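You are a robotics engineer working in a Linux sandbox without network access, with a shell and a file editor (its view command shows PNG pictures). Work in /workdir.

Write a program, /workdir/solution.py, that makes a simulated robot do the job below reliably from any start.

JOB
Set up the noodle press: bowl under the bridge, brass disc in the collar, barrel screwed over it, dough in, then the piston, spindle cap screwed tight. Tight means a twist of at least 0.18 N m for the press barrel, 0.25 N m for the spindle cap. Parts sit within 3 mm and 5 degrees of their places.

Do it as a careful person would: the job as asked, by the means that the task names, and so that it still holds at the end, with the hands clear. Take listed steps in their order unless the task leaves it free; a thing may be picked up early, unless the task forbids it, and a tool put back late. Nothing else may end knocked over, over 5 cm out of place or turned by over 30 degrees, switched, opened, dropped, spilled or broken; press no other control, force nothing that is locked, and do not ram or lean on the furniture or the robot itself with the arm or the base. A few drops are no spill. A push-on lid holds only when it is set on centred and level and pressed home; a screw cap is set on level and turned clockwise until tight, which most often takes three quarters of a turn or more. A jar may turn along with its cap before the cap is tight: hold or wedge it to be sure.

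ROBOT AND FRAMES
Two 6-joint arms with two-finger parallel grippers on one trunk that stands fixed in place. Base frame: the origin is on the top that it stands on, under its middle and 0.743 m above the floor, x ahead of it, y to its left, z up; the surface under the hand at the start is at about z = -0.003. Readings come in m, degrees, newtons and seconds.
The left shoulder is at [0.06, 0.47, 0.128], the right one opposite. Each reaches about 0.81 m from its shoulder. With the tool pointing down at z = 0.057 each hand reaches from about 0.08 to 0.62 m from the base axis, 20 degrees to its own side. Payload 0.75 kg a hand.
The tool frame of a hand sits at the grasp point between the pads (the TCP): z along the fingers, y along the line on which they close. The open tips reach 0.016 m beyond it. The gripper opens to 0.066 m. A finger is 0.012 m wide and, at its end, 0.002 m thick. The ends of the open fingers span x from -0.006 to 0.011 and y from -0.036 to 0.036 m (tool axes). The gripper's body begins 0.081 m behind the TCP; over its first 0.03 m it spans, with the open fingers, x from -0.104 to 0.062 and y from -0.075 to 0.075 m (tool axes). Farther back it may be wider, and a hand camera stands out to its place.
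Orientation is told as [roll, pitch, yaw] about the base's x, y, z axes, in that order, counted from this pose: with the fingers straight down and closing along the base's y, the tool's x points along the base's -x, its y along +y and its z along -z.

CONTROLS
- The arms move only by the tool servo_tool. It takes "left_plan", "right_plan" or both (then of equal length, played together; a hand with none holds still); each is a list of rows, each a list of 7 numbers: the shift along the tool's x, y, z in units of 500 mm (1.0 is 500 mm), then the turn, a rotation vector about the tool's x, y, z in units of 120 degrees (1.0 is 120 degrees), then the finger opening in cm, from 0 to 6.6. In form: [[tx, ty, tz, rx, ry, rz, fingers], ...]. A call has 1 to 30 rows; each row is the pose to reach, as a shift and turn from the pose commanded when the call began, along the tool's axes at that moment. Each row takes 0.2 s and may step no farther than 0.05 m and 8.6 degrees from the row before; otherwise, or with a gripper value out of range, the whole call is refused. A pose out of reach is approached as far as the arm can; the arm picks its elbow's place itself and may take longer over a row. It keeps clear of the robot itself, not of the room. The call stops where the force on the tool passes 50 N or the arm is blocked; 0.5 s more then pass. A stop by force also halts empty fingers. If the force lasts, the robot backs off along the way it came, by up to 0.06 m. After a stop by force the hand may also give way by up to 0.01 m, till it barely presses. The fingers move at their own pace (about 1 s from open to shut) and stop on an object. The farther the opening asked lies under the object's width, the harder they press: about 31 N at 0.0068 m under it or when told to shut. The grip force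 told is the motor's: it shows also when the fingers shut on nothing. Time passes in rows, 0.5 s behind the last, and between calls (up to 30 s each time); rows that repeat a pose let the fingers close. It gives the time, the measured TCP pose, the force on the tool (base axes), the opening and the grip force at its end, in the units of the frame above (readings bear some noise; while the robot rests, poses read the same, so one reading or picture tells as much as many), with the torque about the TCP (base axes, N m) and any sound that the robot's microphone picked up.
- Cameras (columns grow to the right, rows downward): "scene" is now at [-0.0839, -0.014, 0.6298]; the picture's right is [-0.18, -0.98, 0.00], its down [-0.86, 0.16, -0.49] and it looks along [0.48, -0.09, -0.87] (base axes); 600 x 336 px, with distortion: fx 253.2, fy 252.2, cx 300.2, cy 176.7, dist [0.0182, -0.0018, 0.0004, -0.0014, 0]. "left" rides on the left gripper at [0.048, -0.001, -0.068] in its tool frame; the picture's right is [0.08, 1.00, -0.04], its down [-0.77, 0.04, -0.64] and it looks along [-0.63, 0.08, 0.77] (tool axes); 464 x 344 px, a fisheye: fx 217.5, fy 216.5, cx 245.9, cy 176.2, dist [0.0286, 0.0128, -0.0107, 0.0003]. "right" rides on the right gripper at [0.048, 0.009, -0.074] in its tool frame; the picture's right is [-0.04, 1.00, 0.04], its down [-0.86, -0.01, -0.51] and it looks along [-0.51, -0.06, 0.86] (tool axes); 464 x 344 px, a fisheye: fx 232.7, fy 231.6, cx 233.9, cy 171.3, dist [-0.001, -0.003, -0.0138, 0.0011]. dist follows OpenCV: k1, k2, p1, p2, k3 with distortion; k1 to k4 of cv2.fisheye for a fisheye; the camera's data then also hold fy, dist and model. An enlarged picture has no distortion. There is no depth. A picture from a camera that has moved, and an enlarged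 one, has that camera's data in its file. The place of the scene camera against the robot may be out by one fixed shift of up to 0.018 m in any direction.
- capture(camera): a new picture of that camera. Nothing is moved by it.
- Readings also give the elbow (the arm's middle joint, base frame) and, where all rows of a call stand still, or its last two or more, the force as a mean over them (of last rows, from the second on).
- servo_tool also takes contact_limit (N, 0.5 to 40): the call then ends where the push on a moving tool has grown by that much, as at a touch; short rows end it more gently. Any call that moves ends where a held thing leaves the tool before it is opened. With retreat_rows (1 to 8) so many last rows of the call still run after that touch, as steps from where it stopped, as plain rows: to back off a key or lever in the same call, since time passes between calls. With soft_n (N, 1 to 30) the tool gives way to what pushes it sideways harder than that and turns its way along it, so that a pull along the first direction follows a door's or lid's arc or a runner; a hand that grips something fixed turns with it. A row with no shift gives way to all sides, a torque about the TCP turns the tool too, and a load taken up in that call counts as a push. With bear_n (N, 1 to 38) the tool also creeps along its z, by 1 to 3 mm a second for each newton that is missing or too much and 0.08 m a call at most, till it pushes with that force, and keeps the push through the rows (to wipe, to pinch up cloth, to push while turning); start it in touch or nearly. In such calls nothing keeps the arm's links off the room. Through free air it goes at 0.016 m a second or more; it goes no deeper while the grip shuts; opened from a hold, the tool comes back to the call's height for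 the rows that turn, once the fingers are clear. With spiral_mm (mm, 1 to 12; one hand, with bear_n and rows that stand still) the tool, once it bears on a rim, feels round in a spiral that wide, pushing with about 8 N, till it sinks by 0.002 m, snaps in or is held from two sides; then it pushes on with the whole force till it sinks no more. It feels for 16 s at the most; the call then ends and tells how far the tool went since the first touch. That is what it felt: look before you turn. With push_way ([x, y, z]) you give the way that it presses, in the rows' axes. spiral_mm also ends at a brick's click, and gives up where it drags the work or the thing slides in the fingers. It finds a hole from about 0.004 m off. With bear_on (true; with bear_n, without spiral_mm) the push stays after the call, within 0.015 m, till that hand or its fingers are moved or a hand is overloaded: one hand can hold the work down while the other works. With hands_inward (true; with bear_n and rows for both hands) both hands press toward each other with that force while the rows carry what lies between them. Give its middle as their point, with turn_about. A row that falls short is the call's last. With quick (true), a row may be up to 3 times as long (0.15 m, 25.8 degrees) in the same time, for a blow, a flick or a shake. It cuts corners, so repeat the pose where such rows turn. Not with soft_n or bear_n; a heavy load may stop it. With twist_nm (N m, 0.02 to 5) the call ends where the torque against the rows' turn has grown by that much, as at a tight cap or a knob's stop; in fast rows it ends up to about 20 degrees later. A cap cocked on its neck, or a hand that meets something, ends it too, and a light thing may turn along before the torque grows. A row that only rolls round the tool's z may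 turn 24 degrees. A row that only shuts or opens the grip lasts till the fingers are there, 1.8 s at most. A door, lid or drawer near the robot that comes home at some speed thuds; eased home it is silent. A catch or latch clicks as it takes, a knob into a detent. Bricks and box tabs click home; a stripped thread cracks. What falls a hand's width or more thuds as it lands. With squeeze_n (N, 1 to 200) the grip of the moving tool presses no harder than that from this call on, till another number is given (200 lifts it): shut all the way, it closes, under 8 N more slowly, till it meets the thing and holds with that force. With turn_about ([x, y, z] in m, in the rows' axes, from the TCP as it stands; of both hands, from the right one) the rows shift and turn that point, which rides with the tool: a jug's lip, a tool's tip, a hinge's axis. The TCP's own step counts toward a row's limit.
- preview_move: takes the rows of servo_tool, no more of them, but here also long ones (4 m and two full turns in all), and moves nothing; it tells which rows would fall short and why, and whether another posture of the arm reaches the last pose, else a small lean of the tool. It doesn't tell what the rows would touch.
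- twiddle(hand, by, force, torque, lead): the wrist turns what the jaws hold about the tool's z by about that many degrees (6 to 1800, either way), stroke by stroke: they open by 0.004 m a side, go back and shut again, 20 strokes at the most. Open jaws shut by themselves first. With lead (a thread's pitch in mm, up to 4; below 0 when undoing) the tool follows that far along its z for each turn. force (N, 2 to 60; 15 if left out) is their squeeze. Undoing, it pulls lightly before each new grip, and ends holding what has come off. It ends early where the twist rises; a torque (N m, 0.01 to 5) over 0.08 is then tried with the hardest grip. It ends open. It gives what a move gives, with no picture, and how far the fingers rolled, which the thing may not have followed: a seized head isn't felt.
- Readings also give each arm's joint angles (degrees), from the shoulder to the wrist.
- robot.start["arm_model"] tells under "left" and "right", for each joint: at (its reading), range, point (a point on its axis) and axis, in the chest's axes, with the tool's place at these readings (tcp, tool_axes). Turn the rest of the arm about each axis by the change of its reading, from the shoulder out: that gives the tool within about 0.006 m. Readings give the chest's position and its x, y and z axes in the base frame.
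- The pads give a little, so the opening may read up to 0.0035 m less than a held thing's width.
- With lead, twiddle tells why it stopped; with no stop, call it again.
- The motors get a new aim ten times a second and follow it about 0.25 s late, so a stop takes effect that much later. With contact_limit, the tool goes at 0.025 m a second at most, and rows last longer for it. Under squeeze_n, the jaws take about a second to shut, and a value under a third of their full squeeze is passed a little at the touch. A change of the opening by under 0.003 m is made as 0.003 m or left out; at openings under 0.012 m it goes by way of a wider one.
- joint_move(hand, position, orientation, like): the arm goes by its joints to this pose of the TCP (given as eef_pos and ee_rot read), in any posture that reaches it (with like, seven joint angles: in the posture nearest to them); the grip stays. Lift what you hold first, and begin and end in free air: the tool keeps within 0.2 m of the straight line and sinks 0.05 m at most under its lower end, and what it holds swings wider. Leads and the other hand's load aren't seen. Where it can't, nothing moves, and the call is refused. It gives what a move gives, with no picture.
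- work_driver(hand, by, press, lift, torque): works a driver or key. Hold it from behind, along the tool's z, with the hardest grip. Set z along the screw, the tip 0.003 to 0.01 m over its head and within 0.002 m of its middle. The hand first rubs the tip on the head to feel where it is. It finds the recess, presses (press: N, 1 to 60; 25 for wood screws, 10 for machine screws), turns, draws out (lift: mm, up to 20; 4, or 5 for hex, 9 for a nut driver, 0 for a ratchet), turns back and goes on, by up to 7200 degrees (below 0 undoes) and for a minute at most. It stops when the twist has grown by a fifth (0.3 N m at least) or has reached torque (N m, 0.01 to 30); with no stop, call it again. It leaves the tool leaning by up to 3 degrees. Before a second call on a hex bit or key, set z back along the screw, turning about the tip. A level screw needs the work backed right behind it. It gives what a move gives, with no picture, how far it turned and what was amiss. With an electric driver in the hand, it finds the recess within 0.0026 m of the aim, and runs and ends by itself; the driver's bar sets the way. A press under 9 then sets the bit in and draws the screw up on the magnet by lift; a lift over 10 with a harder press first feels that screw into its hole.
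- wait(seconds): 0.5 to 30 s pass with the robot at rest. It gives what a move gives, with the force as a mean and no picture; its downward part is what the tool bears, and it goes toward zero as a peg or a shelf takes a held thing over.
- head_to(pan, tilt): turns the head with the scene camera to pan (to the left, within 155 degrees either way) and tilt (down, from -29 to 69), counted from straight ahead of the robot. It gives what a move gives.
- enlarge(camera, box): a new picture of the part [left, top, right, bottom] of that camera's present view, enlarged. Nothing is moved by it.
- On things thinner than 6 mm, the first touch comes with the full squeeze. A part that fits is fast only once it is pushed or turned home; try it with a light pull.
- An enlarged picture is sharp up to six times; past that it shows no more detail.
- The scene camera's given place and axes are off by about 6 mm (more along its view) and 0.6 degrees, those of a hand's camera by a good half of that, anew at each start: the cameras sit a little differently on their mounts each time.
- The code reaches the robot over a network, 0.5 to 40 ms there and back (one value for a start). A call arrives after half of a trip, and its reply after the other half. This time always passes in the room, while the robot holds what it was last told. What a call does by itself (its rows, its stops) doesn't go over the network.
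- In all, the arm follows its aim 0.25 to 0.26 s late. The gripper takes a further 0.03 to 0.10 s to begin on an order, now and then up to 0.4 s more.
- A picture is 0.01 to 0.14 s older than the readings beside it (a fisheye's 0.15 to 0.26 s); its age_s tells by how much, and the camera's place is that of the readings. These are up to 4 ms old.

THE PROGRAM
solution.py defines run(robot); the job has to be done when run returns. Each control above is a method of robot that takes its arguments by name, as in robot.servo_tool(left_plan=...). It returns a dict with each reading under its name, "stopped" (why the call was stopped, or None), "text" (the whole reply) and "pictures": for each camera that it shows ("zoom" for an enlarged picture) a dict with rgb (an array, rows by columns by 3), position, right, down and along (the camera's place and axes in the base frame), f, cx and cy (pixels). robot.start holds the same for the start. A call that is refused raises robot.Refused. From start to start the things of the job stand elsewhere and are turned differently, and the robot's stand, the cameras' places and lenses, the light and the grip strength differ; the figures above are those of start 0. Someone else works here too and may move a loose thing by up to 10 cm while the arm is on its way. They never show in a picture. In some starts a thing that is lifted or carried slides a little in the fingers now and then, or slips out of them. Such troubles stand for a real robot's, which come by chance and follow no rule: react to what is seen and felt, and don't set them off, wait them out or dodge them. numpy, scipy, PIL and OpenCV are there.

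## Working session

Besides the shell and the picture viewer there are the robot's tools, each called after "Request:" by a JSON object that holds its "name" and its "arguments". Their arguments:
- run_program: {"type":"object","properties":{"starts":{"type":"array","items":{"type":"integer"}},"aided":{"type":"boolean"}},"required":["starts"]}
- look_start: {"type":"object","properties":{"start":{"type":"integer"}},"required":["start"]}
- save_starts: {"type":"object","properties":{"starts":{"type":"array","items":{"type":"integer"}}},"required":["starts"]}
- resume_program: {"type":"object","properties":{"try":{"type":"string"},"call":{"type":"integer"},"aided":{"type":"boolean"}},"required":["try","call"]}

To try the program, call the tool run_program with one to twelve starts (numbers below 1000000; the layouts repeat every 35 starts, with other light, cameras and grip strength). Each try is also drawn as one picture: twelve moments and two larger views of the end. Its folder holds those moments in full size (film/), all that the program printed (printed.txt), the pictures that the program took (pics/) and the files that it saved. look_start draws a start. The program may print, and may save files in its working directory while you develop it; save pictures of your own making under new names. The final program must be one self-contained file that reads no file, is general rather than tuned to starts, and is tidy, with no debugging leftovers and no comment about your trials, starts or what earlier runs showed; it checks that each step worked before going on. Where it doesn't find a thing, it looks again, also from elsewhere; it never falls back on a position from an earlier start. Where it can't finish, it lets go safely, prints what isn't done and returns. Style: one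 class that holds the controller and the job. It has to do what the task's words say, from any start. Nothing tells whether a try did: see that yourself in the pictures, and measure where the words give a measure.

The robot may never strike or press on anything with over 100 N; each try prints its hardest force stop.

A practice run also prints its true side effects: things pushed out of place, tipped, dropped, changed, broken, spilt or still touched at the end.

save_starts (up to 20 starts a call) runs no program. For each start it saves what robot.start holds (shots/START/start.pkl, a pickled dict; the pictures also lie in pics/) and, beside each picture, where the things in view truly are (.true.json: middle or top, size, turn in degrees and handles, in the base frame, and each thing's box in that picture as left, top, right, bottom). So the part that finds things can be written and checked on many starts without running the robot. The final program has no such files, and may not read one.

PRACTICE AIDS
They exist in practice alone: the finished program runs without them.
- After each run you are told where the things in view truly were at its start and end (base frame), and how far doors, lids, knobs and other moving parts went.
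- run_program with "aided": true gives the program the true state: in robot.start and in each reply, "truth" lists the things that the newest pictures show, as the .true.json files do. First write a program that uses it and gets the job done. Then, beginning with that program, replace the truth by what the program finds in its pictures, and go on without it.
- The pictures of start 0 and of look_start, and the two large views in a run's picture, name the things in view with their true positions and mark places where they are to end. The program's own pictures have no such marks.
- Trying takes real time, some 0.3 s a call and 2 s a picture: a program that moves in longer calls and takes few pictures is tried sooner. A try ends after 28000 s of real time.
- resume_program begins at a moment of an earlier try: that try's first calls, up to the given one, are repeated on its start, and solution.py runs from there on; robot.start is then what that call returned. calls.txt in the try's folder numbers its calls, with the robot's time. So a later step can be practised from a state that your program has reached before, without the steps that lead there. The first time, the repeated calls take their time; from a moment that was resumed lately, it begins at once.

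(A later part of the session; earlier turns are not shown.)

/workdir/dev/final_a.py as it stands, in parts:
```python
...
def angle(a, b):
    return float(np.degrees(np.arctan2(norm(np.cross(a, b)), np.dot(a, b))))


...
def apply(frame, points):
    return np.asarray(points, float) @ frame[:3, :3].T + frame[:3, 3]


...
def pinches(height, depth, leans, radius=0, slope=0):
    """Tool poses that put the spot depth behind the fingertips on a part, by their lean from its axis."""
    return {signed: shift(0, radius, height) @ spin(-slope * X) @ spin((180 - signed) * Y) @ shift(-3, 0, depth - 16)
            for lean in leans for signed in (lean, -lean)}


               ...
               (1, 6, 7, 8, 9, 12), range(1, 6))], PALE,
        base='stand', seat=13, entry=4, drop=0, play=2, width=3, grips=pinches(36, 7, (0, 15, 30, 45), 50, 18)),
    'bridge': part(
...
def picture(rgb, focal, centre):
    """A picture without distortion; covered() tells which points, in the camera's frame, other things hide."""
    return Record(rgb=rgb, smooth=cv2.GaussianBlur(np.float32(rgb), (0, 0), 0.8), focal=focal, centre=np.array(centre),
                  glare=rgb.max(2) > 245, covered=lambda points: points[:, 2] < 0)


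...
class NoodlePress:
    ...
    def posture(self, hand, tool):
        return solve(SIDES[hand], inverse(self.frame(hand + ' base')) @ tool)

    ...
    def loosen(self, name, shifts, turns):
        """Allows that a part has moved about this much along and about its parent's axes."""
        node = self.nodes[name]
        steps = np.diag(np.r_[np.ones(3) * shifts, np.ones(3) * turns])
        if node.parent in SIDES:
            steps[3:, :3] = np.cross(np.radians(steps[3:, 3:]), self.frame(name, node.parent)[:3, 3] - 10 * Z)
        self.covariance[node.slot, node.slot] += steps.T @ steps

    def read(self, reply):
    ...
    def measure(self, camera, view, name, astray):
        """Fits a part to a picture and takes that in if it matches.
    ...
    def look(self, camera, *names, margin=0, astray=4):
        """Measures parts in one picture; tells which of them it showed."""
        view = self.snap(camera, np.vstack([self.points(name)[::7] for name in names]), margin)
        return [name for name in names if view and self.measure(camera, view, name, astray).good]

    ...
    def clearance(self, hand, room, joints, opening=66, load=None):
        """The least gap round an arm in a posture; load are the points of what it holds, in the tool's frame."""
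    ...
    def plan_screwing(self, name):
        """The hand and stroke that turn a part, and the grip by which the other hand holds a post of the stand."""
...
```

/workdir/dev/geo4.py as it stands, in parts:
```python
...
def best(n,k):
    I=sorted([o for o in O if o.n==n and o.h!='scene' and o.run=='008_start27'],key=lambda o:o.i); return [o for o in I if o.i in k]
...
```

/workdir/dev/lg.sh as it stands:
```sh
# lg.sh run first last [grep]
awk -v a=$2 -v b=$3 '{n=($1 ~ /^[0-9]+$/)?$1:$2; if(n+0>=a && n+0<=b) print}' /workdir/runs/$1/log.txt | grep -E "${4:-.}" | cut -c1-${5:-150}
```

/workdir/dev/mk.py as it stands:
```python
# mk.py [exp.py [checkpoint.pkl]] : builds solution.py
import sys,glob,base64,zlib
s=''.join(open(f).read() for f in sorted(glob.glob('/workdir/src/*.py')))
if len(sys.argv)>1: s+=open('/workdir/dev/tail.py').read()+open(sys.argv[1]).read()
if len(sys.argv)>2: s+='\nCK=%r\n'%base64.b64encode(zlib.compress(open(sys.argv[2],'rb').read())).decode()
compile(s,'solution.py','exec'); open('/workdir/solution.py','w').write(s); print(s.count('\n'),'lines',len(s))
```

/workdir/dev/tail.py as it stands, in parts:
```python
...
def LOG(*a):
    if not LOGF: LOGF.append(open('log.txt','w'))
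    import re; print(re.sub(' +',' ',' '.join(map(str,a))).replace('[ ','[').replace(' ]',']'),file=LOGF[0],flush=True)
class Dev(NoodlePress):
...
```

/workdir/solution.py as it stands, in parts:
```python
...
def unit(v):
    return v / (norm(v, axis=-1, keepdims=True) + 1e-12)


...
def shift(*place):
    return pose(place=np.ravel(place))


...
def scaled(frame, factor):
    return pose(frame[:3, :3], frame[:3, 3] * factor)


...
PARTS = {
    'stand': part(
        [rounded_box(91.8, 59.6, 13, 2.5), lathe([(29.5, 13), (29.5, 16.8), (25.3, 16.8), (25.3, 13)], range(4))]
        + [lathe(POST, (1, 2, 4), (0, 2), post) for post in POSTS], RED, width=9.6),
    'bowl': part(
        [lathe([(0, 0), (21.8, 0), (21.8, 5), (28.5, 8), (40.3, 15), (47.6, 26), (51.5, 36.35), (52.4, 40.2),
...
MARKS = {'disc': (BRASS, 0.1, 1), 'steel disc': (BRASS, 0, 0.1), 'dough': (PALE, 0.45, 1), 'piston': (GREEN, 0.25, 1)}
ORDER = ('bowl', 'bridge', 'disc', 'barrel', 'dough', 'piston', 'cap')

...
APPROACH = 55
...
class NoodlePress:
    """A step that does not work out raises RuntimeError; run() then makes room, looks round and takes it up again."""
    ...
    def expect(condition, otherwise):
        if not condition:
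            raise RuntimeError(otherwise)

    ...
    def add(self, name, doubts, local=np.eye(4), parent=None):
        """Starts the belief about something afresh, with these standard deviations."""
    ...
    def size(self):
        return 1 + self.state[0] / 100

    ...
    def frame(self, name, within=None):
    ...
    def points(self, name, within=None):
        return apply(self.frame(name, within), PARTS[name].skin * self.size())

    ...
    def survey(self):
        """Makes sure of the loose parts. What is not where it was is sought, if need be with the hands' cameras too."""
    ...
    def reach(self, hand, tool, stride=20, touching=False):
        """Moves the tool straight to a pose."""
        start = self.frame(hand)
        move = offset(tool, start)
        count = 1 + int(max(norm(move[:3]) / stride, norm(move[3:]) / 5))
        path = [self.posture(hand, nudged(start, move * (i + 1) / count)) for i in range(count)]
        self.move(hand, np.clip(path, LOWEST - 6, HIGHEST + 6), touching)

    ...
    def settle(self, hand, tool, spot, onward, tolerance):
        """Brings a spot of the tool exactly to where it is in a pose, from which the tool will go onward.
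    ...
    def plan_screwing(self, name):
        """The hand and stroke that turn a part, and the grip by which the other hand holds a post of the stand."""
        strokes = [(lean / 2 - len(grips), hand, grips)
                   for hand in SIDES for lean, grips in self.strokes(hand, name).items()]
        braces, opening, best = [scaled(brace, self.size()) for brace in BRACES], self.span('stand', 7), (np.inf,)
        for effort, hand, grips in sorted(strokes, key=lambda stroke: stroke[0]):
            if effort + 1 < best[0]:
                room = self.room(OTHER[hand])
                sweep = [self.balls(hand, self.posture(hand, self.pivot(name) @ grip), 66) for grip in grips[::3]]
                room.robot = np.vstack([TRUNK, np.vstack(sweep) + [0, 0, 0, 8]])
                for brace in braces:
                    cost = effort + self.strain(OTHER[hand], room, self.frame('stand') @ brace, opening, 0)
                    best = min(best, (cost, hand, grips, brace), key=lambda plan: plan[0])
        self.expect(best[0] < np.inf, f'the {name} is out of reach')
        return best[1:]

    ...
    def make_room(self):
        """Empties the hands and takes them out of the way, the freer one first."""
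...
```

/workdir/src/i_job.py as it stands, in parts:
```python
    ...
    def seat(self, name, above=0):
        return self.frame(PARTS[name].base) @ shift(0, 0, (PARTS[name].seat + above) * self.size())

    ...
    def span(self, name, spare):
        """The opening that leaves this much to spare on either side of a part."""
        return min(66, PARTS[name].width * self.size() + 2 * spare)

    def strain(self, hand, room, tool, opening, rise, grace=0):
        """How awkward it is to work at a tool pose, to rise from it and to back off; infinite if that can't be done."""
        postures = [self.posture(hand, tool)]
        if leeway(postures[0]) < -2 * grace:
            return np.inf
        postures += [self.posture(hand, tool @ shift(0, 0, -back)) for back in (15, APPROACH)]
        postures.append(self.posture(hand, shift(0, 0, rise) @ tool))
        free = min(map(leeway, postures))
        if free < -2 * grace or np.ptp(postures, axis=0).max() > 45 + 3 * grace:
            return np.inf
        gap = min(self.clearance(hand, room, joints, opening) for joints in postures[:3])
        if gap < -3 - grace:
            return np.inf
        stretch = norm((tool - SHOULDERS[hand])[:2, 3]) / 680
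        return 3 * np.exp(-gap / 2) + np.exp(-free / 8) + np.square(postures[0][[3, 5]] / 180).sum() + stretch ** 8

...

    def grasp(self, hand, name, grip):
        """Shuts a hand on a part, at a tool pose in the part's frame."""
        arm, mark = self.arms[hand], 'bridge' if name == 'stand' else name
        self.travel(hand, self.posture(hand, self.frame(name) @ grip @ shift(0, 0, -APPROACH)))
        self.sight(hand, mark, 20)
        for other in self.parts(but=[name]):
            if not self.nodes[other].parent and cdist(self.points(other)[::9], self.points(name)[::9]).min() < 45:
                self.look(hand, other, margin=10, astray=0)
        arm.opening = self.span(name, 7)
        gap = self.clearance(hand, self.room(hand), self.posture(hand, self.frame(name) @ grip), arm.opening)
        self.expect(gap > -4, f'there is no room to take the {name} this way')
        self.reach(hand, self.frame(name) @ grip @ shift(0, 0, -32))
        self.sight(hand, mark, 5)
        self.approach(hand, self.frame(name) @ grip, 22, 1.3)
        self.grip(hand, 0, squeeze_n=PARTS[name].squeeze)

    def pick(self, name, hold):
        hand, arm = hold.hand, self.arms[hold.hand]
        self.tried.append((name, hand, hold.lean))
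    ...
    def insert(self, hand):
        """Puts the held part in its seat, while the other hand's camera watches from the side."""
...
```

```bash
cd /workdir && for r in runs/032*; do grep -m1 "grip" $r/log.txt; done; ls runs/032_start38/*.pkl runs/032_start44/*.pkl runs/031_start36/*.pkl | tr '\n' ' '; tail -1 runs/032_start38/calls.txt runs/032_start44/calls.txt 2>/dev/null || tail -n1 runs/032_start38/calls.txt runs/032_start44/calls.txt; grep -n "def " src/h_move.py src/i_job.py src/j_screw.py | awk -F'[:( ]+' '{printf "%s:%s ",substr($1,5,1),$4}'
```

```text
 62 grip right 0.0 -> 2.2 33.2
 64 grip right 0.0 -> 3.5 33.9
 60 grip left 0.0 -> 3.2 33.1
 64 grip right 0.0 -> 2.2 32.5
 66 grip right 0.0 -> 2.6 33.4
 64 grip right 0.0 -> 2.3 30.4
 67 grip right 0.0 -> 2.0 33.2
 66 grip right 0.0 -> 2.4 33.2
 61 grip right 0.0 -> 2.0 33.3
 64 grip right 0.0 -> 3.4 33.1
 64 grip right 0.0 -> 2.0 33.3
 107 grip right 0.0 -> 3.1 33.1
runs/031_start36/ck_101_bridge.pkl runs/031_start36/ck_137_disc.pkl runs/031_start36/ck_158_disc.pkl runs/031_start36/ck_205_barrel.pkl runs/031_start36/ck_243_barrel.pkl runs/031_start36/ck_29_bowl.pkl runs/031_start36/ck_443_dough.pkl runs/031_start36/ck_480_piston.pkl runs/031_start36/ck_48_bowl.pkl runs/031_start36/ck_4_bowl.pkl runs/031_start36/ck_513_cap.pkl runs/031_start36/ck_529_cap.pkl runs/031_start36/ck_560_cap.pkl runs/031_start36/fits.pkl runs/031_start36/moves.pkl runs/032_start38/ck_127_disc.pkl runs/032_start38/ck_164_barrel.pkl runs/032_start38/ck_202_barrel.pkl runs/032_start38/ck_29_bowl.pkl runs/032_start38/ck_397_dough.pkl runs/032_start38/ck_431_piston.pkl runs/032_start38/ck_464_cap.pkl runs/032_start38/ck_48_bowl.pkl runs/032_start38/ck_497_cap.pkl runs/032_start38/ck_4_bowl.pkl runs/032_start38/ck_88_bridge.pkl runs/032_start38/fits.pkl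 runs/032_start38/moves.pkl runs/032_start44/ck_125_disc.pkl runs/032_start44/ck_160_barrel.pkl runs/032_start44/ck_198_barrel.pkl runs/032_start44/ck_29_bowl.pkl runs/032_start44/ck_432_dough.pkl runs/032_start44/ck_466_piston.pkl runs/032_start44/ck_48_bowl.pkl runs/032_start44/ck_499_cap.pkl runs/032_start44/ck_4_bowl.pkl runs/032_start44/ck_530_cap.pkl runs/032_start44/ck_603_cap.pkl runs/032_start44/ck_767_cap.pkl runs/032_start44/ck_88_bridge.pkl runs/032_start44/fits.pkl runs/032_start44/moves.pkl ==> runs/032_start38/calls.txt <==
718 1030.7 s servo_tool

==> runs/032_start44/calls.txt <==
841 1192.2 s servo_tool
h:room h:clearance h:send h:lead h:move h:steps h:travel h:gap h:wanted h:reach h:raised h:settle h:grip h:park i:seat i:alike i:seated i:aims i:span i:strain i:holds i:leg i:free_spots i:route i:holding i:sight i:forget i:approach i:grasp i:pick i:carry i:effort i:lower i:release i:set_down i:enter i:insert i:jostle i:confirm i:recheck j:strokes j:plan_screwing j:pivot j:wind j:stroke j:first j:screw j:advance j:put_back j:unload j:make_room j:gap j:run j:run 
```

```bash
cd /workdir && python3 - <<'EOF'
import sys; sys.path.insert(0,'/workdir/dev'); from ed import *
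sub('c',"ORDER = ('bowl', 'bridge', 'disc', 'barrel', 'dough', 'piston', 'cap')","CENTRING = 'centring the bowl'\nORDER = ('bowl', CENTRING, 'bridge', 'disc', 'barrel', 'dough', 'piston', 'cap', CENTRING)")
sub('i',"def grasp(self, hand, name, grip):","def grasp(self, hand, name, grip, exact=False):")
sub('i',"        arm.opening = self.span(name, 7)\n","        arm.opening = self.span(name, 11 if exact else 7)\n")
sub('i',"""grip, 22, 1.3)
""","""grip, 22, 1.3)
        if exact:
            tool = self.frame(name) @ grip
            self.settle(hand, tool, 10 * Z, tool[:3, 2], 0.5)
""")
sub('i',"for back in (15, APPROACH)]","for back in (15, 35, APPROACH)]")
sub('i',"for joints in postures[:3])","for joints in postures[:-1])")
open('/workdir/src/i_job.py','a').write('''
    def centre_bowl(self, tolerance):
        """The bowl has play in its ring. Fingers that shut where its rim should be draw it to the middle."""
        facts = PARTS['bowl']
        grips = [scaled(symmetry @ grip, self.size()) for symmetry in facts.symmetries for grip in facts.grips.values()]
        for count in range(6):
            self.add('bowl', [2, 2, 0.3, 0.2, 0.2, 0.2], shift(0, 0, facts.seat * self.size()), 'stand')
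            seen = [self.watch(hand, self.points('bowl').mean(0), 'stand', 'bowl', dip=45) for hand in SIDES]
            self.expect(any(seen), 'the bowl is not seen')
            stray = self.frame('bowl', 'stand')[:2, 3]
            if norm(stray) < tolerance + 0.15 * count:
                return
            self.make_room()
            plans = [(self.strain(hand, room, self.seat('bowl') @ grip, self.span('bowl', 11), 0)
                      - 8 * abs(unit(stray) @ unit(grip[:2, 3])), hand, grip)
                     for hand in SIDES for room in [self.room(hand, but=['bowl'])] for grip in grips]
            cost, hand, grip = min(plans, key=lambda plan: plan[0])
            self.expect(cost < 2, 'the bowl is out of reach')
            self.grasp(hand, 'bowl', shift(*-stray, 0) @ grip, exact=True)
            self.grip(hand, self.span('bowl', 9))
            self.reach(hand, self.frame(hand) @ shift(0, 0, -APPROACH), stride=10)
        raise RuntimeError('the bowl stays off the middle')
''')
sub('j',"strokes = [(lean / 2 - len(grips), hand, grips)","strokes = [(lean / 8 - len(grips) / 4, hand, grips)")
sub('j',"if effort + 1 < best[0]:","if effort + 0.3 < best[0]:")
EOF
cat > dev/e21.py <<'EOF'
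def watch(s,hand,*a,**k):
    r=NoodlePress.watch(s,hand,*a,**k); T=s.robot.truth
    LOG('=',s.robot.n,'watched',hand,r,s.frame('bowl','stand')[:3,3].round(1),'true',(s.frame('stand')[:3,:3].T@np.subtract(T['bowl']['centre'],T['stand']['centre'])*1000)[:2].round(1)); return r
Dev.watch=watch
def main(s):
    s.todo=[CENTRING]+s.todo; s.survey(); s.centre_bowl(0.1); s.make_room()
EOF
tail -5 src/i_job.py | head -0; python3 dev/mk.py dev/e21.py runs/032_start38/ck_88_bridge.pkl; grep -n -B3 -A3 "def centre_bowl" solution.py; grep -n -A4 "stays off the middle" solution.py
```

```text
1618 lines 196119
1298-        self.make_room()
1299-        return good
1300-
1301:    def centre_bowl(self, tolerance):
1302-        """The bowl has play in its ring. Fingers that shut where its rim should be draw it to the middle."""
1303-        facts = PARTS['bowl']
1304-        grips = [scaled(symmetry @ grip, self.size()) for symmetry in facts.symmetries for grip in facts.grips.values()]
1321:        raise RuntimeError('the bowl stays off the middle')
1322-
1323-    # ------------------------------------------------------------ screwing
1324-
1325-    def strokes(self, hand, name):
```

Request:
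{"name": "resume_program", "arguments": {"try": "032_start38", "call": 88, "aided": true}}

```text
start 38: the program ran to its end; ended at 472 s after 133 calls; force stops 0; side effects: none; picture: runs/035_start38/film.png
truly, at the start (base frame, m): noodle press stand middle [0.219, -0.016, 0.053], turned -10.0 degrees; blue-rimmed bowl middle [0.242, -0.18, 0.03], turned 63.0 degrees; press bridge middle [0.458, -0.165, 0.017], turned 110.0 degrees; brass noodle disc middle [0.491, 0.184, 0.016], turned 107.0 degrees; rice dough roll middle [0.385, 0.179, 0.03], turned -36.0 degrees; green piston middle [0.484, 0.317, 0.02], turned 151.0 degrees; press barrel middle [0.388, -0.065, 0.035], turned 109.0 degrees; spindle cap middle [0.229, 0.319, 0.024], turned 170.0 degrees; slotted steel disc middle [0.447, 0.086, 0.016], turned 91.0 degrees; blue board middle [0.355, 0.002, 0.004], turned 91.0 degrees
truly, at the end (base frame, m): noodle press stand middle [0.219, -0.016, 0.053], turned -10.0 degrees; blue-rimmed bowl middle [0.221, -0.016, 0.043], turned 102.0 degrees; press bridge middle [0.458, -0.165, 0.017], turned 110.0 degrees; brass noodle disc middle [0.491, 0.184, 0.016], turned 107.0 degrees; rice dough roll middle [0.385, 0.179, 0.03], turned -36.0 degrees; green piston middle [0.484, 0.317, 0.02], turned 151.0 degrees; press barrel middle [0.388, -0.065, 0.035], turned 109.0 degrees; spindle cap middle [0.229, 0.319, 0.024], turned 170.0 degrees; blue board middle [0.355, 0.002, 0.004], turned 91.0 degrees; slotted steel disc middle [0.447, 0.086, 0.016], turned 91.0 degrees
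truly, parts that move: red gift box left inner wall turns from 90 (shut) to 0 (open) degrees: -0 at the start, -0 to -0 on the way, -0 at the end
Traceback (most recent call last):
  File "solution.py", line 1608, in run
    try: main(s)
         ~~~~^^^
  File "solution.py", line 1616, in main
    s.todo=[CENTRING]+s.todo; s.survey(); s.centre_bowl(0.1); s.make_room()
                                          ~~~~~~~~~~~~~^^^^^
  File "solution.py", line 1321, in centre_bowl
    raise RuntimeError('the bowl stays off the middle')
RuntimeError: the bowl stays off the middle
```

```bash
cd /workdir && grep -E "watched|grip|settled" runs/035_start38/log.txt | cut -c1-120; sh dev/lg.sh 035_start38 96 120 . 140
```

```text
= 98 watched left True [-1.5 -2.6 13.1] true [-1.6 -1.3]
= 100 watched right True [-1.6 -2. 12.8] true [-1.5 -1.3]
 108 settled in 1 [-0.8 -1.1 -1.4 -0.1 0. 0.1]
 113 settled in 4 [0. 0.1 -0.8 0. -0.1 -0.1]
 114 grip left 0.0 -> 4.0 33.7
 115 grip left 21.0 -> 21.0 0.1
= 118 watched left True [0.2 -0.9 13.2] true [0.4 -0.9]
= 120 watched right True [0.3 -0.6 13.1] true [0.4 -0.9]
 129 settled in 2 [-0.5 0.2 -1.5 -0. 0.3 -0.2]
 134 settled in 4 [-0.1 0.1 0.6 -0.2 -0.3 0.]
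 135 grip left 0.0 -> 3.0 33.2
 136 grip left 21.0 -> 21.0 0.0
= 139 watched left True [0. -2.6 13.] true [0.6 -1.9]
= 141 watched right True [0.3 -2.1 12.9] true [0.5 -1.9]
 150 settled in 2 [0.1 -0.6 0.2 0.2 0.1 -0.]
 152 settled in 1 [0. -0.2 0.3 -0.2 -0.1 0.3]
 153 grip left 0.0 -> 4.3 32.7
 154 grip left 21.0 -> 21.3 0.0
= 157 watched left True [0.2 -3. 13.] true [-0.6 -1.1]
= 159 watched right True [-0.1 -2.5 12.8] true [-0.6 -1.1]
 167 settled in 1 [-0.2 0.6 -0.3 -0.2 -0.1 -0.3]
 170 settled in 2 [0.1 0.1 -0.6 0. -0.1 0.]
 171 grip left 0.0 -> 3.2 32.9
 172 grip left 21.0 -> 21.3 0.1
= 175 watched left True [1. -2.7 13.1] true [0.4 -0.9]
= 177 watched right True [0.9 -1.7 12.6] true [0.4 -0.9]
 185 settled in 1 [0.4 -0.5 -0.8 -0.1 -0.1 0.3]
 194 settled in 8 [1.3 0.3 -0.1 -0.1 -0.3 -0.1]
 195 grip left 0.0 -> 3.0 33.1
 196 grip left 21.0 -> 21.0 0.0
= 199 watched left True [-0.9 -2.3 13.1] true [-0.6 -1.1]
= 201 watched right True [-0.7 -1.7 12.8] true [-0.6 -1.1]
 210 settled in 2 [-0.3 -0.5 -0.8 0.2 0.1 0.1]
 218 settled in 7 [0.5 0.3 1.1 -0.2 0.2 -0.]
 219 grip left 0.0 -> 3.0 33.0
 220 grip left 21.0 -> 21.0 0.1
 96 look scene steel disc sc 0.55 sh 1.00 odd 0 [-0.1 -0.4 1.4 0. -0.1 0.1] 
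 97 move left n24 t191.1 [-107. -410. -128.] miss [0.1 2.3 -8.6 1.5 -0.1 -0.4] F [1. 0. 2.] w 66.0
 98 look left stand sc 0.58 sh 0.52 odd 6 [-0.1 0.2 1.5 -1.5 -0.3 0.1] err [11.4 -1.3 0.2] tilt 1.4/1
 98 look left bowl sc 0.59 sh 1.00 odd 3 [1.8 -0. -3. -0.1 -0. -0.1] err [11.7 0. -0.6] tilt 1.4/1
= 98 watched left True [-1.5 -2.6 13.1] true [-1.6 -1.3]
 99 move right n21 t197.1 [-112. 374. -122.] miss [2.8 -2.7 -6.6 -1.2 -0.1 0.3] F [0. 0. 2.] w 66.0
 100 look right stand sc 0.65 sh 0.60 odd 5 [-1. -1. 0.2 -0.5 -0.9 -0.3] err [11.1 -1.1 -0.1] tilt 1.5/1
 100 look right bowl sc 0.64 sh 1.00 odd 9 [-0.1 0. -1.3 -0.8 0. 0.] err [11.4 -0.5 -2.1] tilt 1.5/1
= 100 watched right True [-1.6 -2. 12.8] true [-1.5 -1.3]
 101 move right n21 t202.8 [113. -370. 133.] miss [-4.5 -2.1 -1.5 1. 0.3 -0.3] F [2. -0. -4.] w 66.0
 102 move left n24 t208.4 [107. 406. 138.] miss [-3.7 1. -1.9 -1.5 0.1 0.4] F [2. -1. -3.] w 66.0
 103 move left n18 t213.9 [-60. -413. -145.] miss [1.1 3.1 -7.1 1.3 -0.1 -0.3] F [-5. 6. -0.] w 66.0
 104 look left bowl sc 0.59 sh 0.87 odd 1 [1.3 0.2 -0.3 0.2 0.4 0.3] err [11.5 -0.5 -2.] tilt 1.5/1
 105 look left stand sc 0.74 sh 0.55 odd 5 [-0.3 -1. 0.4 -0.1 -0.3 -0.1] err [11.3 -1.1 -1.] tilt 1.4/1
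 106 move left n1 t216.0 [-5. -8. -15.] miss [2. 0.7 0.3 0.1 -0.2 0.3] F [-0. 0. 3.] w 25.3
 107 look left bowl sc 0.60 sh 0.79 odd 1 [0.8 0.2 -0.9 -0. 0.3 0.2] err [11.8 -0.2 -1.8] tilt 1.6/1
 108 move left n7 t218.6 [-4. -3. -9.] miss [-0.8 -1.1 -1.4 -0.2 0. 0.1] F [-1. 1. 3.] w 25.3
 108 settled in 1 [-0.8 -1.1 -1.4 -0.1 0. 0.1]
 109 move left n6 t220.5 [-3. -4. -20.] miss [-0.2 0.4 0.6 0.1 0. 0.3] F [0. -0. 3.] w 25.3
 110 move left n7 t222.6 [0. -0. -1.] miss [-0.2 -0.3 0.3 -0.3 0.2 -0.5] F [0. -0. 3.] w 25.3
 111 move left n7 t224.8 [0. 0. -0.] miss [0.4 0.2 -1.1 0.3 -0.3 0.3] F [1. 0. 3.] w 25.3
 112 move left n7 t226.9 [-0. -0. 1.] miss [0.7 0.4 1.1 -0.2 0.2 -0.1] F [0. 0. 3.] w 25.3
 113 move left n7 t229.0 [-1. -0. -0.] miss [-0.4 -0.1 -1. 0. -0.2 -0.2] F [0. 0. 2.] w 25.3
 113 settled in 4 [0. 0.1 -0.8 0. -0.1 -0.1]
 114 grip left 0.0 -> 4.0 33.7
 115 grip left 21.0 -> 21.0 0.1
 116 move left n6 t233.8 [11. 12. 52.] miss [-0.4 -0.2 -1.8 0.3 0.2 0.1] F [-0. -1. -5.] w 21.0
 117 move left n14 t237.7 [-44. 5. 20.] miss [0.6 0.2 4.8 -0.2 -0. -0.] F [5. -6. -0.] w 65.5
 118 look left stand sc 0.61 sh 0.59 odd 1 [0.5 -1.3 -0.9 0.4 0.8 0.] err [11.3 -0.8 -0.8] tilt 1.6/1
 118 look left bowl sc 0.58 sh 1.00 odd 5 [-0.2 1.1 -2.1 -0.4 -0.1 -0.3] err [11.8 -0.4 -1.3] tilt 1.4/1
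= 118 watched left True [0.2 -0.9 13.2] true [0.4 -0.9]
 119 move right n25 t244.7 [-94. 374. -121.] miss [3.1 -0. -5.6 -0.9 -0.2 -0.1] F [2. 1. 3.] w 66.0
 120 look right stand sc 0.68 sh 0.53 odd 3 [-0.2 0.6 1.5 -1. 0.2 0.1] err [11.7 -0.2 -1.2] tilt 1.3/1
 120 look right bowl sc 0.64 sh 1.00 odd 1 [0.3 0.1 -0.8 -0.1 0. 0.1] err [11.8 -0.5 -2.1] tilt 1.2/1
= 120 watched right True [0.3 -0.6 13.1] true [0.4 -0.9]
```

```bash
cd /workdir && cat > dev/e21.py <<'EOF'
def main(s):
    s.todo=[CENTRING]+s.todo
    facts=PARTS['bowl']
    s.add('bowl', [2, 2, 0.3, 0.2, 0.2, 0.2], shift(0, 0, facts.seat * s.size()), 'stand')
    for hand in SIDES: s.watch(hand, s.points('bowl').mean(0), 'stand', 'bowl', dip=45)
    for hand in SIDES:
      s.make_room(); room=s.room(hand,but=['bowl'])
      for spec in ((36,7,50,18),(40,3,51.2,18)):
        grips=[scaled(sy@g,s.size()) for sy in facts.symmetries for g in pinches(spec[0],spec[1],(0,15) if hand=='left' else (30,45),*spec[2:]).values()]
        grip=min(grips,key=lambda g:s.strain(hand,room,s.seat('bowl')@g,25,0)); u=unit(grip[:2,3]); M=np.array([u,[-u[1],u[0]]])
        for shut in (0,5,5):
            stray=s.frame('bowl','stand')[:2,3]
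            g0=s.grip; s.grip=lambda h,o,**k:g0(h,shut,**k)
            s.grasp(hand,'bowl',shift(*-stray,0)@grip,exact=True); del s.grip
            def rel(): return M@(s.frame('bowl','stand')[:2,3])
            before=rel(); w=s.arms[hand].width
            aim=M@(s.frame(hand,'stand')@shift(3,0,16-spec[1]))[:2,3]-[spec[2]*s.size(),0]
            s.loosen('bowl',1.5,2); s.look(hand,'bowl'); cl=rel(); tl=angle(s.frame('bowl','stand')[:3,2],Z)
            s.grip(hand,21)
            s.add('bowl', [2, 2, 0.3, 0.2, 0.2, 0.2], shift(0, 0, facts.seat * s.size()), 'stand'); s.look(hand,'stand','bowl'); op=rel()
            s.reach(hand, s.frame(hand) @ shift(0, 0, -APPROACH), stride=10)
            s.loosen('bowl',[1,1,0],0); s.look(hand,'stand','bowl'); T=s.robot.truth
            LOG('=R',hand,spec[0],shut,round(w,1),'before',before.round(1),'hand',aim.round(1),'clamped',cl.round(1),round(tl,1),'open',op.round(1),'away',rel().round(1),'true',(M@(s.frame('stand')[:3,:3].T@np.subtract(T['bowl']['centre'],T['stand']['centre'])*1000)[:2]).round(1))
EOF
python3 dev/mk.py dev/e21.py runs/032_start38/ck_88_bridge.pkl
```

```text
1635 lines 197524
```

Request:
{"name": "resume_program", "arguments": {"try": "032_start38", "call": 88, "aided": true}}

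```text
start 38: the program ran to its end; ended at 472 s after 202 calls; force stops 0; side effects: none; picture: runs/036_start38/film.png
truly, at the start (base frame, m): noodle press stand middle [0.219, -0.016, 0.053], turned -10.0 degrees; blue-rimmed bowl middle [0.242, -0.18, 0.03], turned 63.0 degrees; press bridge middle [0.458, -0.165, 0.017], turned 110.0 degrees; brass noodle disc middle [0.491, 0.184, 0.016], turned 107.0 degrees; rice dough roll middle [0.385, 0.179, 0.03], turned -36.0 degrees; green piston middle [0.484, 0.317, 0.02], turned 151.0 degrees; press barrel middle [0.388, -0.065, 0.035], turned 109.0 degrees; spindle cap middle [0.229, 0.319, 0.024], turned 170.0 degrees; slotted steel disc middle [0.447, 0.086, 0.016], turned 91.0 degrees; blue board middle [0.355, 0.002, 0.004], turned 91.0 degrees
truly, at the end (base frame, m): noodle press stand middle [0.219, -0.016, 0.053], turned -10.0 degrees; blue-rimmed bowl middle [0.218, -0.016, 0.043], turned 93.0 degrees; press bridge middle [0.458, -0.165, 0.017], turned 110.0 degrees; brass noodle disc middle [0.491, 0.184, 0.016], turned 107.0 degrees; rice dough roll middle [0.385, 0.179, 0.03], turned -36.0 degrees; green piston middle [0.484, 0.317, 0.02], turned 151.0 degrees; press barrel middle [0.388, -0.065, 0.035], turned 109.0 degrees; spindle cap middle [0.229, 0.319, 0.024], turned 170.0 degrees; blue board middle [0.355, 0.002, 0.004], turned 91.0 degrees; slotted steel disc middle [0.447, 0.086, 0.016], turned 91.0 degrees; red gift box left inner wall middle [0.378, 0.79, 0.001], turned to -0.0 degrees (shut 90.0, open 0.0)
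truly, parts that move: red gift box left inner wall turns from 90 (shut) to 0 (open) degrees: -0 at the start, -0 to -0 on the way, -0 at the end
```

```bash
cd /workdir && grep "=R" runs/036_start38/log.txt
```

```text
=R left 36 0 3.5 before [2.7 -0.5] hand [0.6 2.8] clamped [1.2 1.3] 2.2 open [0.8 1.3] away [1.3 1.6] true [-0.2 1.6]
=R left 36 5 5.0 before [1.3 1.6] hand [-0.4 2.8] clamped [1.1 1.5] 0.2 open [1.2 1.2] away [1.3 1.6] true [-0.2 1.6]
=R left 36 5 4.5 before [1.3 1.6] hand [0.3 3.1] clamped [1.1 1.6] 0.5 open [1. 1.3] away [1.4 1.6] true [-0.2 1.6]
=R left 40 0 3.0 before [1.3 1.7] hand [-0.4 3.6] clamped [0.3 2.9] 2.8 open [0.5 2.4] away [0.9 2.6] true [-0.9 2.3]
=R left 40 5 6.0 before [0.6 2.3] hand [-0.1 2.7] clamped [0.4 2.3] 0.2 open [0.5 2.3] away [0.7 2.7] true [-0.9 2.4]
=R left 40 5 6.0 before [0.7 2.9] hand [-0.6 3.3] clamped [0.3 2.9] 0.2 open [0.5 2.3] away [0.9 2.6] true [-0.9 2.3]
=R right 36 0 2.2 before [-0.8 -2.1] hand [0.5 7.] clamped [0.1 -2.] 2.7 open [1.5 -1.9] away [2. -2.] true [1.6 -1.8]
=R right 36 5 4.5 before [1.9 -2.3] hand [-0.3 6.3] clamped [1.6 -2.3] 0.3 open [1.8 -2.] away [2.2 -2.1] true [1.6 -1.8]
=R right 36 5 4.7 before [2.3 -2.1] hand [-0.4 6.7] clamped [2. -2.] 0.2 open [2. -2.] away [2.3 -2.1] true [1.6 -1.8]
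=R right 40 0 2.0 before [2.4 -2.] hand [-0.9 9.2] clamped [1.1 -1.6] 2.0 open [1. -1.5] away [1.4 -1.5] true [0.4 -1.1]
=R right 40 5 4.0 before [1.4 -1.4] hand [-2.5 9.] clamped [0.9 -1.7] 0.3 open [0.7 -1.6] away [1. -1.6] true [0.4 -1.2]
=R right 40 5 4.3 before [0.9 -1.6] hand [-0.6 8.] clamped [0.9 -1.6] 0.2 open [1. -1.6] away [1.2 -1.5] true [0.4 -1.2]
```

```bash
cd /workdir && cat > dev/bw2.py <<'EOF'
import sys,pickle,glob,cv2,numpy as np
exec(''.join(open(f).read() for f in sorted(glob.glob('/workdir/src/*.py'))))
np.set_printoptions(suppress=True,precision=2,linewidth=200)
R=[]
for run in sorted(glob.glob('/workdir/runs/02[89]*')+glob.glob('/workdir/runs/03[12]*')):
    try: F=pickle.load(open(run+'/fits.pkl','rb'))
    except Exception: continue
    ZF=sorted(glob.glob(run+'/pics/*_zoom.png'),key=lambda f:int(f.split('/')[-1].split('_')[0])); T={}
    for f in F:
        if f['name']=='stand' and f['camera']=='scene':
            s=NoodlePress.__new__(NoodlePress); vars(s).update(pickle.loads(f['snap']))
            if 'bowl' in s.nodes and s.nodes['bowl'].parent=='stand': break
        if f['truth']: T[f['name']]=np.array(f['truth']['centre'])*1000
    if 'bowl' not in T or not ZF: continue
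    hand=(s.frame('bowl')-s.seat('bowl'))[:2,3]; handrim=(apply(s.frame('bowl'),40*Z)-apply(s.seat('bowl'),40*Z))[:2]
    s.random=np.random.default_rng(0); s.covariance=np.zeros((len(s.state),)*2)
    s.loosen('stand',[1,1,.01],[.01,.01,1]); s.add('bowl', [2, 2, 0.1, 0.1, 0.1, 0.2], shift(0, 0, 13 * s.size()), 'stand')
    view=picture(cv2.imread(ZF[f['z']])[...,::-1],f['focal'],f['centre'])
    s.measure('scene',view,'stand',0); r=s.measure('scene',view,'bowl',0)
    R.append([(T['bowl']-T['stand'])[:2],hand,handrim,(s.frame('bowl')-s.seat('bowl'))[:2,3]])
R=np.array(R); print(len(R),'true norm',np.sort(norm(R[:,0],axis=1)).round(1))
for i,n in ((1,'hand'),(2,'hand rim'),(3,'scene')): e=R[:,i]-R[:,0]; print(n,e.mean(0),e.std(0))
e=R[:,2]-R[:,3]; print('rim-scene',e.mean(0),e.std(0))
EOF
python3 dev/bw2.py
```

```text
47 true norm [0.  0.  0.  0.  0.  0.  0.  1.  1.  1.  1.  1.  1.  1.  1.  1.  1.  1.  1.  1.  1.  1.4 1.4 1.4 1.4 1.4 1.4 1.4 1.4 1.4 1.4 1.4 1.4 1.4 1.4 1.4 2.  2.2 2.2 2.2 2.2 2.2 2.2 2.2 2.2 2.2 2.2]
hand [-0.27 -0.08] [0.52 0.44]
hand rim [-0.13  0.2 ] [0.49 0.43]
scene [-0.74  0.07] [0.66 0.48]
rim-scene [0.61 0.13] [0.44 0.38]
```

```bash
cd /workdir && cp dev/final_a.py solution.py && python3 -c "
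import cv2,numpy as np
ims=[cv2.imread(f'runs/{r}/film.png')[690:900,0:640] for r in ('031_start36','032_start38','032_start44','031_start28','032_start86','031_start47')]
cv2.imwrite('/tmp/ends.png',np.vstack([np.hstack(ims[i:i+2]) for i in (0,2,4)]))"
```

```text
(no output)
```

View /tmp/ends.png

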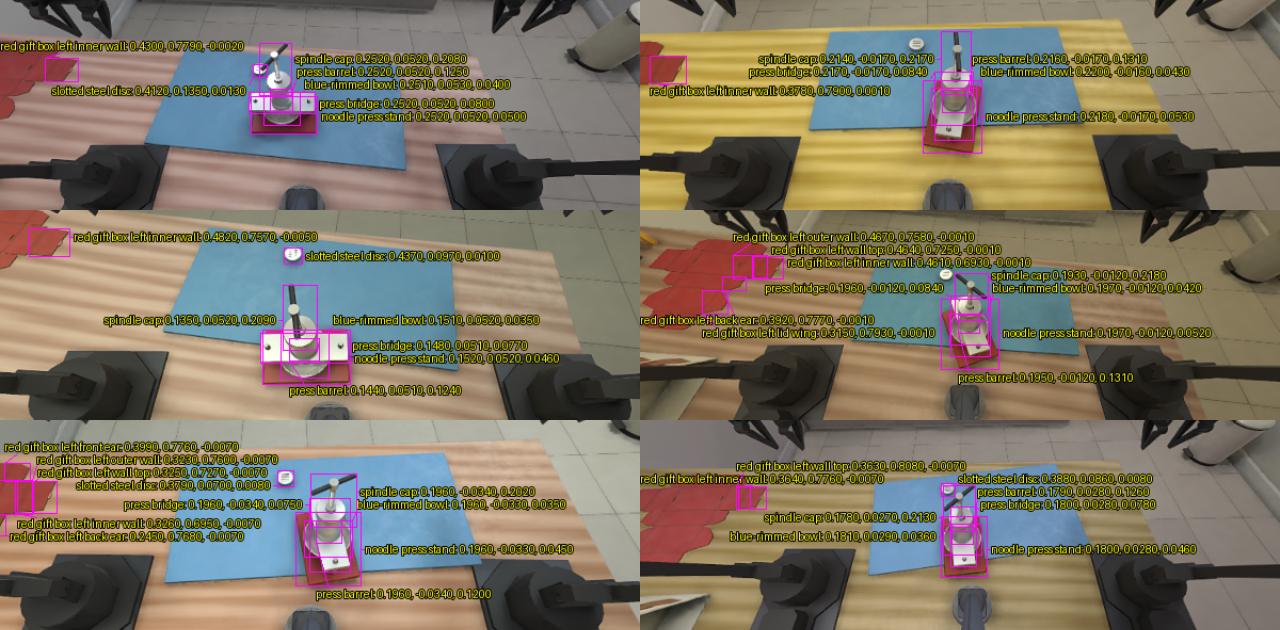

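```bash
cd /workdir && python3 - <<'EOF'
import sys; sys.path.insert(0,'/workdir/dev'); from ed import *
sub('c',"CENTRING = 'centring the bowl'\nORDER = ('bowl', CENTRING, 'bridge', 'disc', 'barrel', 'dough', 'piston', 'cap', CENTRING)","ORDER = ('bowl', 'bridge', 'disc', 'barrel', 'dough', 'piston', 'cap')")
sub('i',"def grasp(self, hand, name, grip, exact=False):","def grasp(self, hand, name, grip):")
sub('i',"        arm.opening = self.span(name, 11 if exact else 7)\n","        arm.opening = self.span(name, 7)\n")
sub('i',"""        if exact:
            tool = self.frame(name) @ grip
            self.settle(hand, tool, 10 * Z, tool[:3, 2], 0.5)
""","")
cut('i',"\n    def centre_bowl",None,"")
sub('c',"entry=4, drop=0, play=2, width=3,","entry=4, drop=0, play=1.8, width=3,")
EOF
python3 dev/mk.py && diff solution.py dev/final_a.py; cp solution.py /tmp/new.py; cp dev/final_a.py solution.py
grep -E "look (left|right) (stand|bridge)" runs/032_start44/log.txt | awk '{print $1":"$NF}' | tr '\n' ' '; echo; grep SETBACK runs/032_start44/log.txt | cut -c1-150
cat > dev/br.py <<'EOF'
import glob,pickle,sys,time,numpy as np
from multiprocessing import Pool
V=[]
for f in ('/workdir/dev/final_a.py','/tmp/new.py'): g={}; exec(open(f).read(),g); V.append(g)
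def one(run):
    out=run[-11:]
    for name in ('barrel','cap'):
        f=sorted(glob.glob(run+f'/ck_*_{name}.pkl'),key=lambda f:int(f.split('_')[-2]))[-1]
        for g in V:
            s=g['NoodlePress'].__new__(g['NoodlePress']); vars(s).update(pickle.load(open(f,'rb'))[0]); t=time.process_time()
            hand,grips,brace=s.plan_screwing(name); o=g['OTHER'][hand]; room=s.room(o)
            gap=min(s.clearance(o,room,s.posture(o,s.frame('stand')@brace@g['shift'](0,0,-b)),24) for b in range(0,56,5))
            out+=f"  {hand[0]} n{len(grips)} l{180-g['angle'](grips[0][:3,2],g['Z']):.0f} b{180-g['angle'](brace[:3,2],g['Z']):.0f} gap{gap:.1f} {time.process_time()-t:.0f}s"
        out+=' |'
    return out
with Pool(2) as p: print('\n'.join(p.map(one,sorted(glob.glob('/workdir/runs/03[12]*')))))
EOF
timeout 560 python3 dev/br.py
```

```text
1484 lines 78648
239c239
<         base='stand', seat=13, entry=4, drop=0, play=1.8, width=3, grips=pinches(36, 7, (0, 15, 30, 45), 50, 18)),
---
>         base='stand', seat=13, entry=4, drop=0, play=2, width=3, grips=pinches(36, 7, (0, 15, 30, 45), 50, 18)),
1077c1077
<         postures += [self.posture(hand, tool @ shift(0, 0, -back)) for back in (15, 35, APPROACH)]
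---
>         postures += [self.posture(hand, tool @ shift(0, 0, -back)) for back in (15, APPROACH)]
1082c1082
<         gap = min(self.clearance(hand, room, joints, opening) for joints in postures[:-1])
---
>         gap = min(self.clearance(hand, room, joints, opening) for joints in postures[:3])
1324c1324
<         strokes = [(lean / 8 - len(grips) / 4, hand, grips)
---
>         strokes = [(lean / 2 - len(grips), hand, grips)
1328c1328
<             if effort + 0.3 < best[0]:
---
>             if effort + 1 < best[0]:
22:6.2/6 25:6.4/6 27:6.4/6 41:6.2/6 44:6.3/6 46:6.3/6 71:6.1/6 73:6.1/6 74:6.1/6 79:6.3/6 82:6.4/6 84:6.3/6 98:0.3/0 100:0.2/0 106:1.3/1 108:8.6/8 111:6.4/6 111:6.4/6 113:6.4/6 113:6.5/6 114:6.5/6 114:6.3/6 117:6.6/6 117:6.7/6 120:6.6/6 121:6.7/6 122:6.5/6 123:6.6/6 146:6.2/6 148:6.1/6 149:6.2/6 152:6.2/6 155:6.2/6 157:6.3/6 182:6.4/6 184:6.2/6 185:6.2/6 189:6.7/7 192:6.3/6 194:6.4/6 205:6.1/6 207:6.4/6 281:6.6/6 367:6.7/6 426:5.2/6 430:6.0/6 534:6.4/6 536:6.4/6 607:6.1/6 609:6.1/6 665:6.2/6 715:6.3/6 771:6.0/6 773:5.5/6 834:6.0/6 
== 596 t864.2 SETBACK stopped in row 2 (left hand): the held thing left the tool screw stroke wind send expect
== 760 t1073.2 SETBACK stopped in row 1 (left hand): the held thing left the tool screw stroke wind send expect
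031_start27  l n56 l0 b60 gap2.4 2s  l n56 l0 b60 gap2.4 3s |  l n56 l0 b30 gap2.8 2s  l n56 l0 b30 gap2.8 3s |
031_start28  l n56 l0 b60 gap2.6 5s  l n56 l0 b60 gap2.6 5s |  l n56 l10 b60 gap3.6 2s  l n56 l10 b60 gap3.6 5s |
031_start30  r n56 l0 b60 gap1.7 2s  r n56 l0 b60 gap1.7 5s |  r n56 l0 b60 gap1.6 2s  r n56 l0 b60 gap1.6 5s |
031_start31  l n56 l0 b60 gap1.7 2s  l n56 l0 b60 gap1.7 3s |  l n56 l0 b30 gap2.7 2s  l n56 l0 b30 gap2.7 2s |
031_start32  l n56 l0 b60 gap2.2 2s  l n56 l0 b60 gap2.2 5s |  l n56 l10 b45 gap2.2 2s  l n56 l10 b45 gap2.2 7s |
031_start33  r n56 l0 b60 gap1.8 2s  r n56 l0 b60 gap1.8 3s |  r n56 l10 b60 gap2.7 2s  r n56 l10 b60 gap2.7 8s |
031_start36  l n56 l0 b60 gap1.8 2s  l n56 l0 b60 gap1.8 3s |  l n56 l0 b60 gap1.5 2s  l n56 l0 b60 gap1.5 5s |
031_start47  r n56 l0 b60 gap2.0 5s  r n56 l0 b60 gap2.0 7s |  l n56 l0 b30 gap2.3 3s  l n56 l0 b30 gap2.3 3s |
031_start48  l n56 l0 b60 gap2.1 3s  l n56 l0 b60 gap2.1 4s |  l n56 l10 b60 gap2.4 2s  l n56 l10 b60 gap2.4 3s |
031_start51  l n56 l0 b60 gap1.6 4s  l n56 l0 b60 gap1.6 9s |  r n56 l0 b60 gap1.5 3s  r n56 l0 b60 gap1.5 6s |
031_start57  l n56 l0 b60 gap2.3 2s  l n56 l0 b60 gap2.3 3s |  l n56 l0 b30 gap2.3 2s  l n56 l0 b60 gap2.1 3s |
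032_start37  r n56 l0 b60 gap2.1 2s  r n56 l0 b60 gap2.1 3s |  r n56 l10 b60 gap2.5 1s  r n56 l10 b60 gap2.5 3s |
032_start38  l n56 l0 b60 gap2.0 5s  l n56 l0 b60 gap2.0 7s |  r n56 l10 b45 gap2.4 3s  r n56 l10 b45 gap2.4 3s |
032_start41  l n56 l0 b75 gap-0.1 1s  l n56 l0 b75 gap-0.1 3s |  l n56 l0 b60 gap2.3 1s  l n56 l0 b60 gap2.3 2s |
032_start44  l n56 l10 b60 gap2.0 2s  l n56 l10 b60 gap2.0 3s |  l n56 l30 b30 gap3.2 2s  l n56 l30 b30 gap3.2 2s |
032_start50  r n56 l0 b60 gap2.0 1s  r n56 l0 b60 gap2.0 1s |  r n56 l10 b45 gap2.6 1s  r n56 l10 b45 gap2.6 1s |
032_start52  l n56 l0 b60 gap1.9 2s  l n56 l0 b60 gap1.9 6s |  l n56 l0 b45 gap2.5 3s  l n56 l0 b45 gap2.5 3s |
032_start65  r n56 l0 b60 gap1.9 2s  r n56 l0 b60 gap1.9 5s |  r n56 l0 b30 gap2.3 2s  r n56 l0 b30 gap2.3 4s |
032_start67  l n56 l0 b60 gap1.4 2s  l n56 l0 b60 gap1.4 5s |  l n56 l10 b30 gap2.3 2s  l n56 l10 b30 gap2.3 6s |
032_start70  r n56 l0 b60 gap1.4 2s  r n56 l0 b60 gap1.4 4s |  r n56 l0 b30 gap1.4 2s  r n56 l0 b30 gap1.4 4s |
032_start71  l n56 l0 b60 gap1.7 2s  l n56 l0 b60 gap1.7 5s |  l n56 l0 b30 gap1.4 2s  l n56 l0 b60 gap1.4 5s |
032_start83  l n56 l0 b60 gap1.7 2s  l n56 l0 b60 gap1.7 3s |  l n56 l10 b60 gap1.7 2s  l n56 l10 b60 gap1.7 6s |
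032_start86  l n56 l0 b60 gap2.3 4s  l n56 l0 b60 gap2.3 5s |  r n56 l0 b60 gap2.2 2s  r n56 l0 b60 gap2.2 3s |
```

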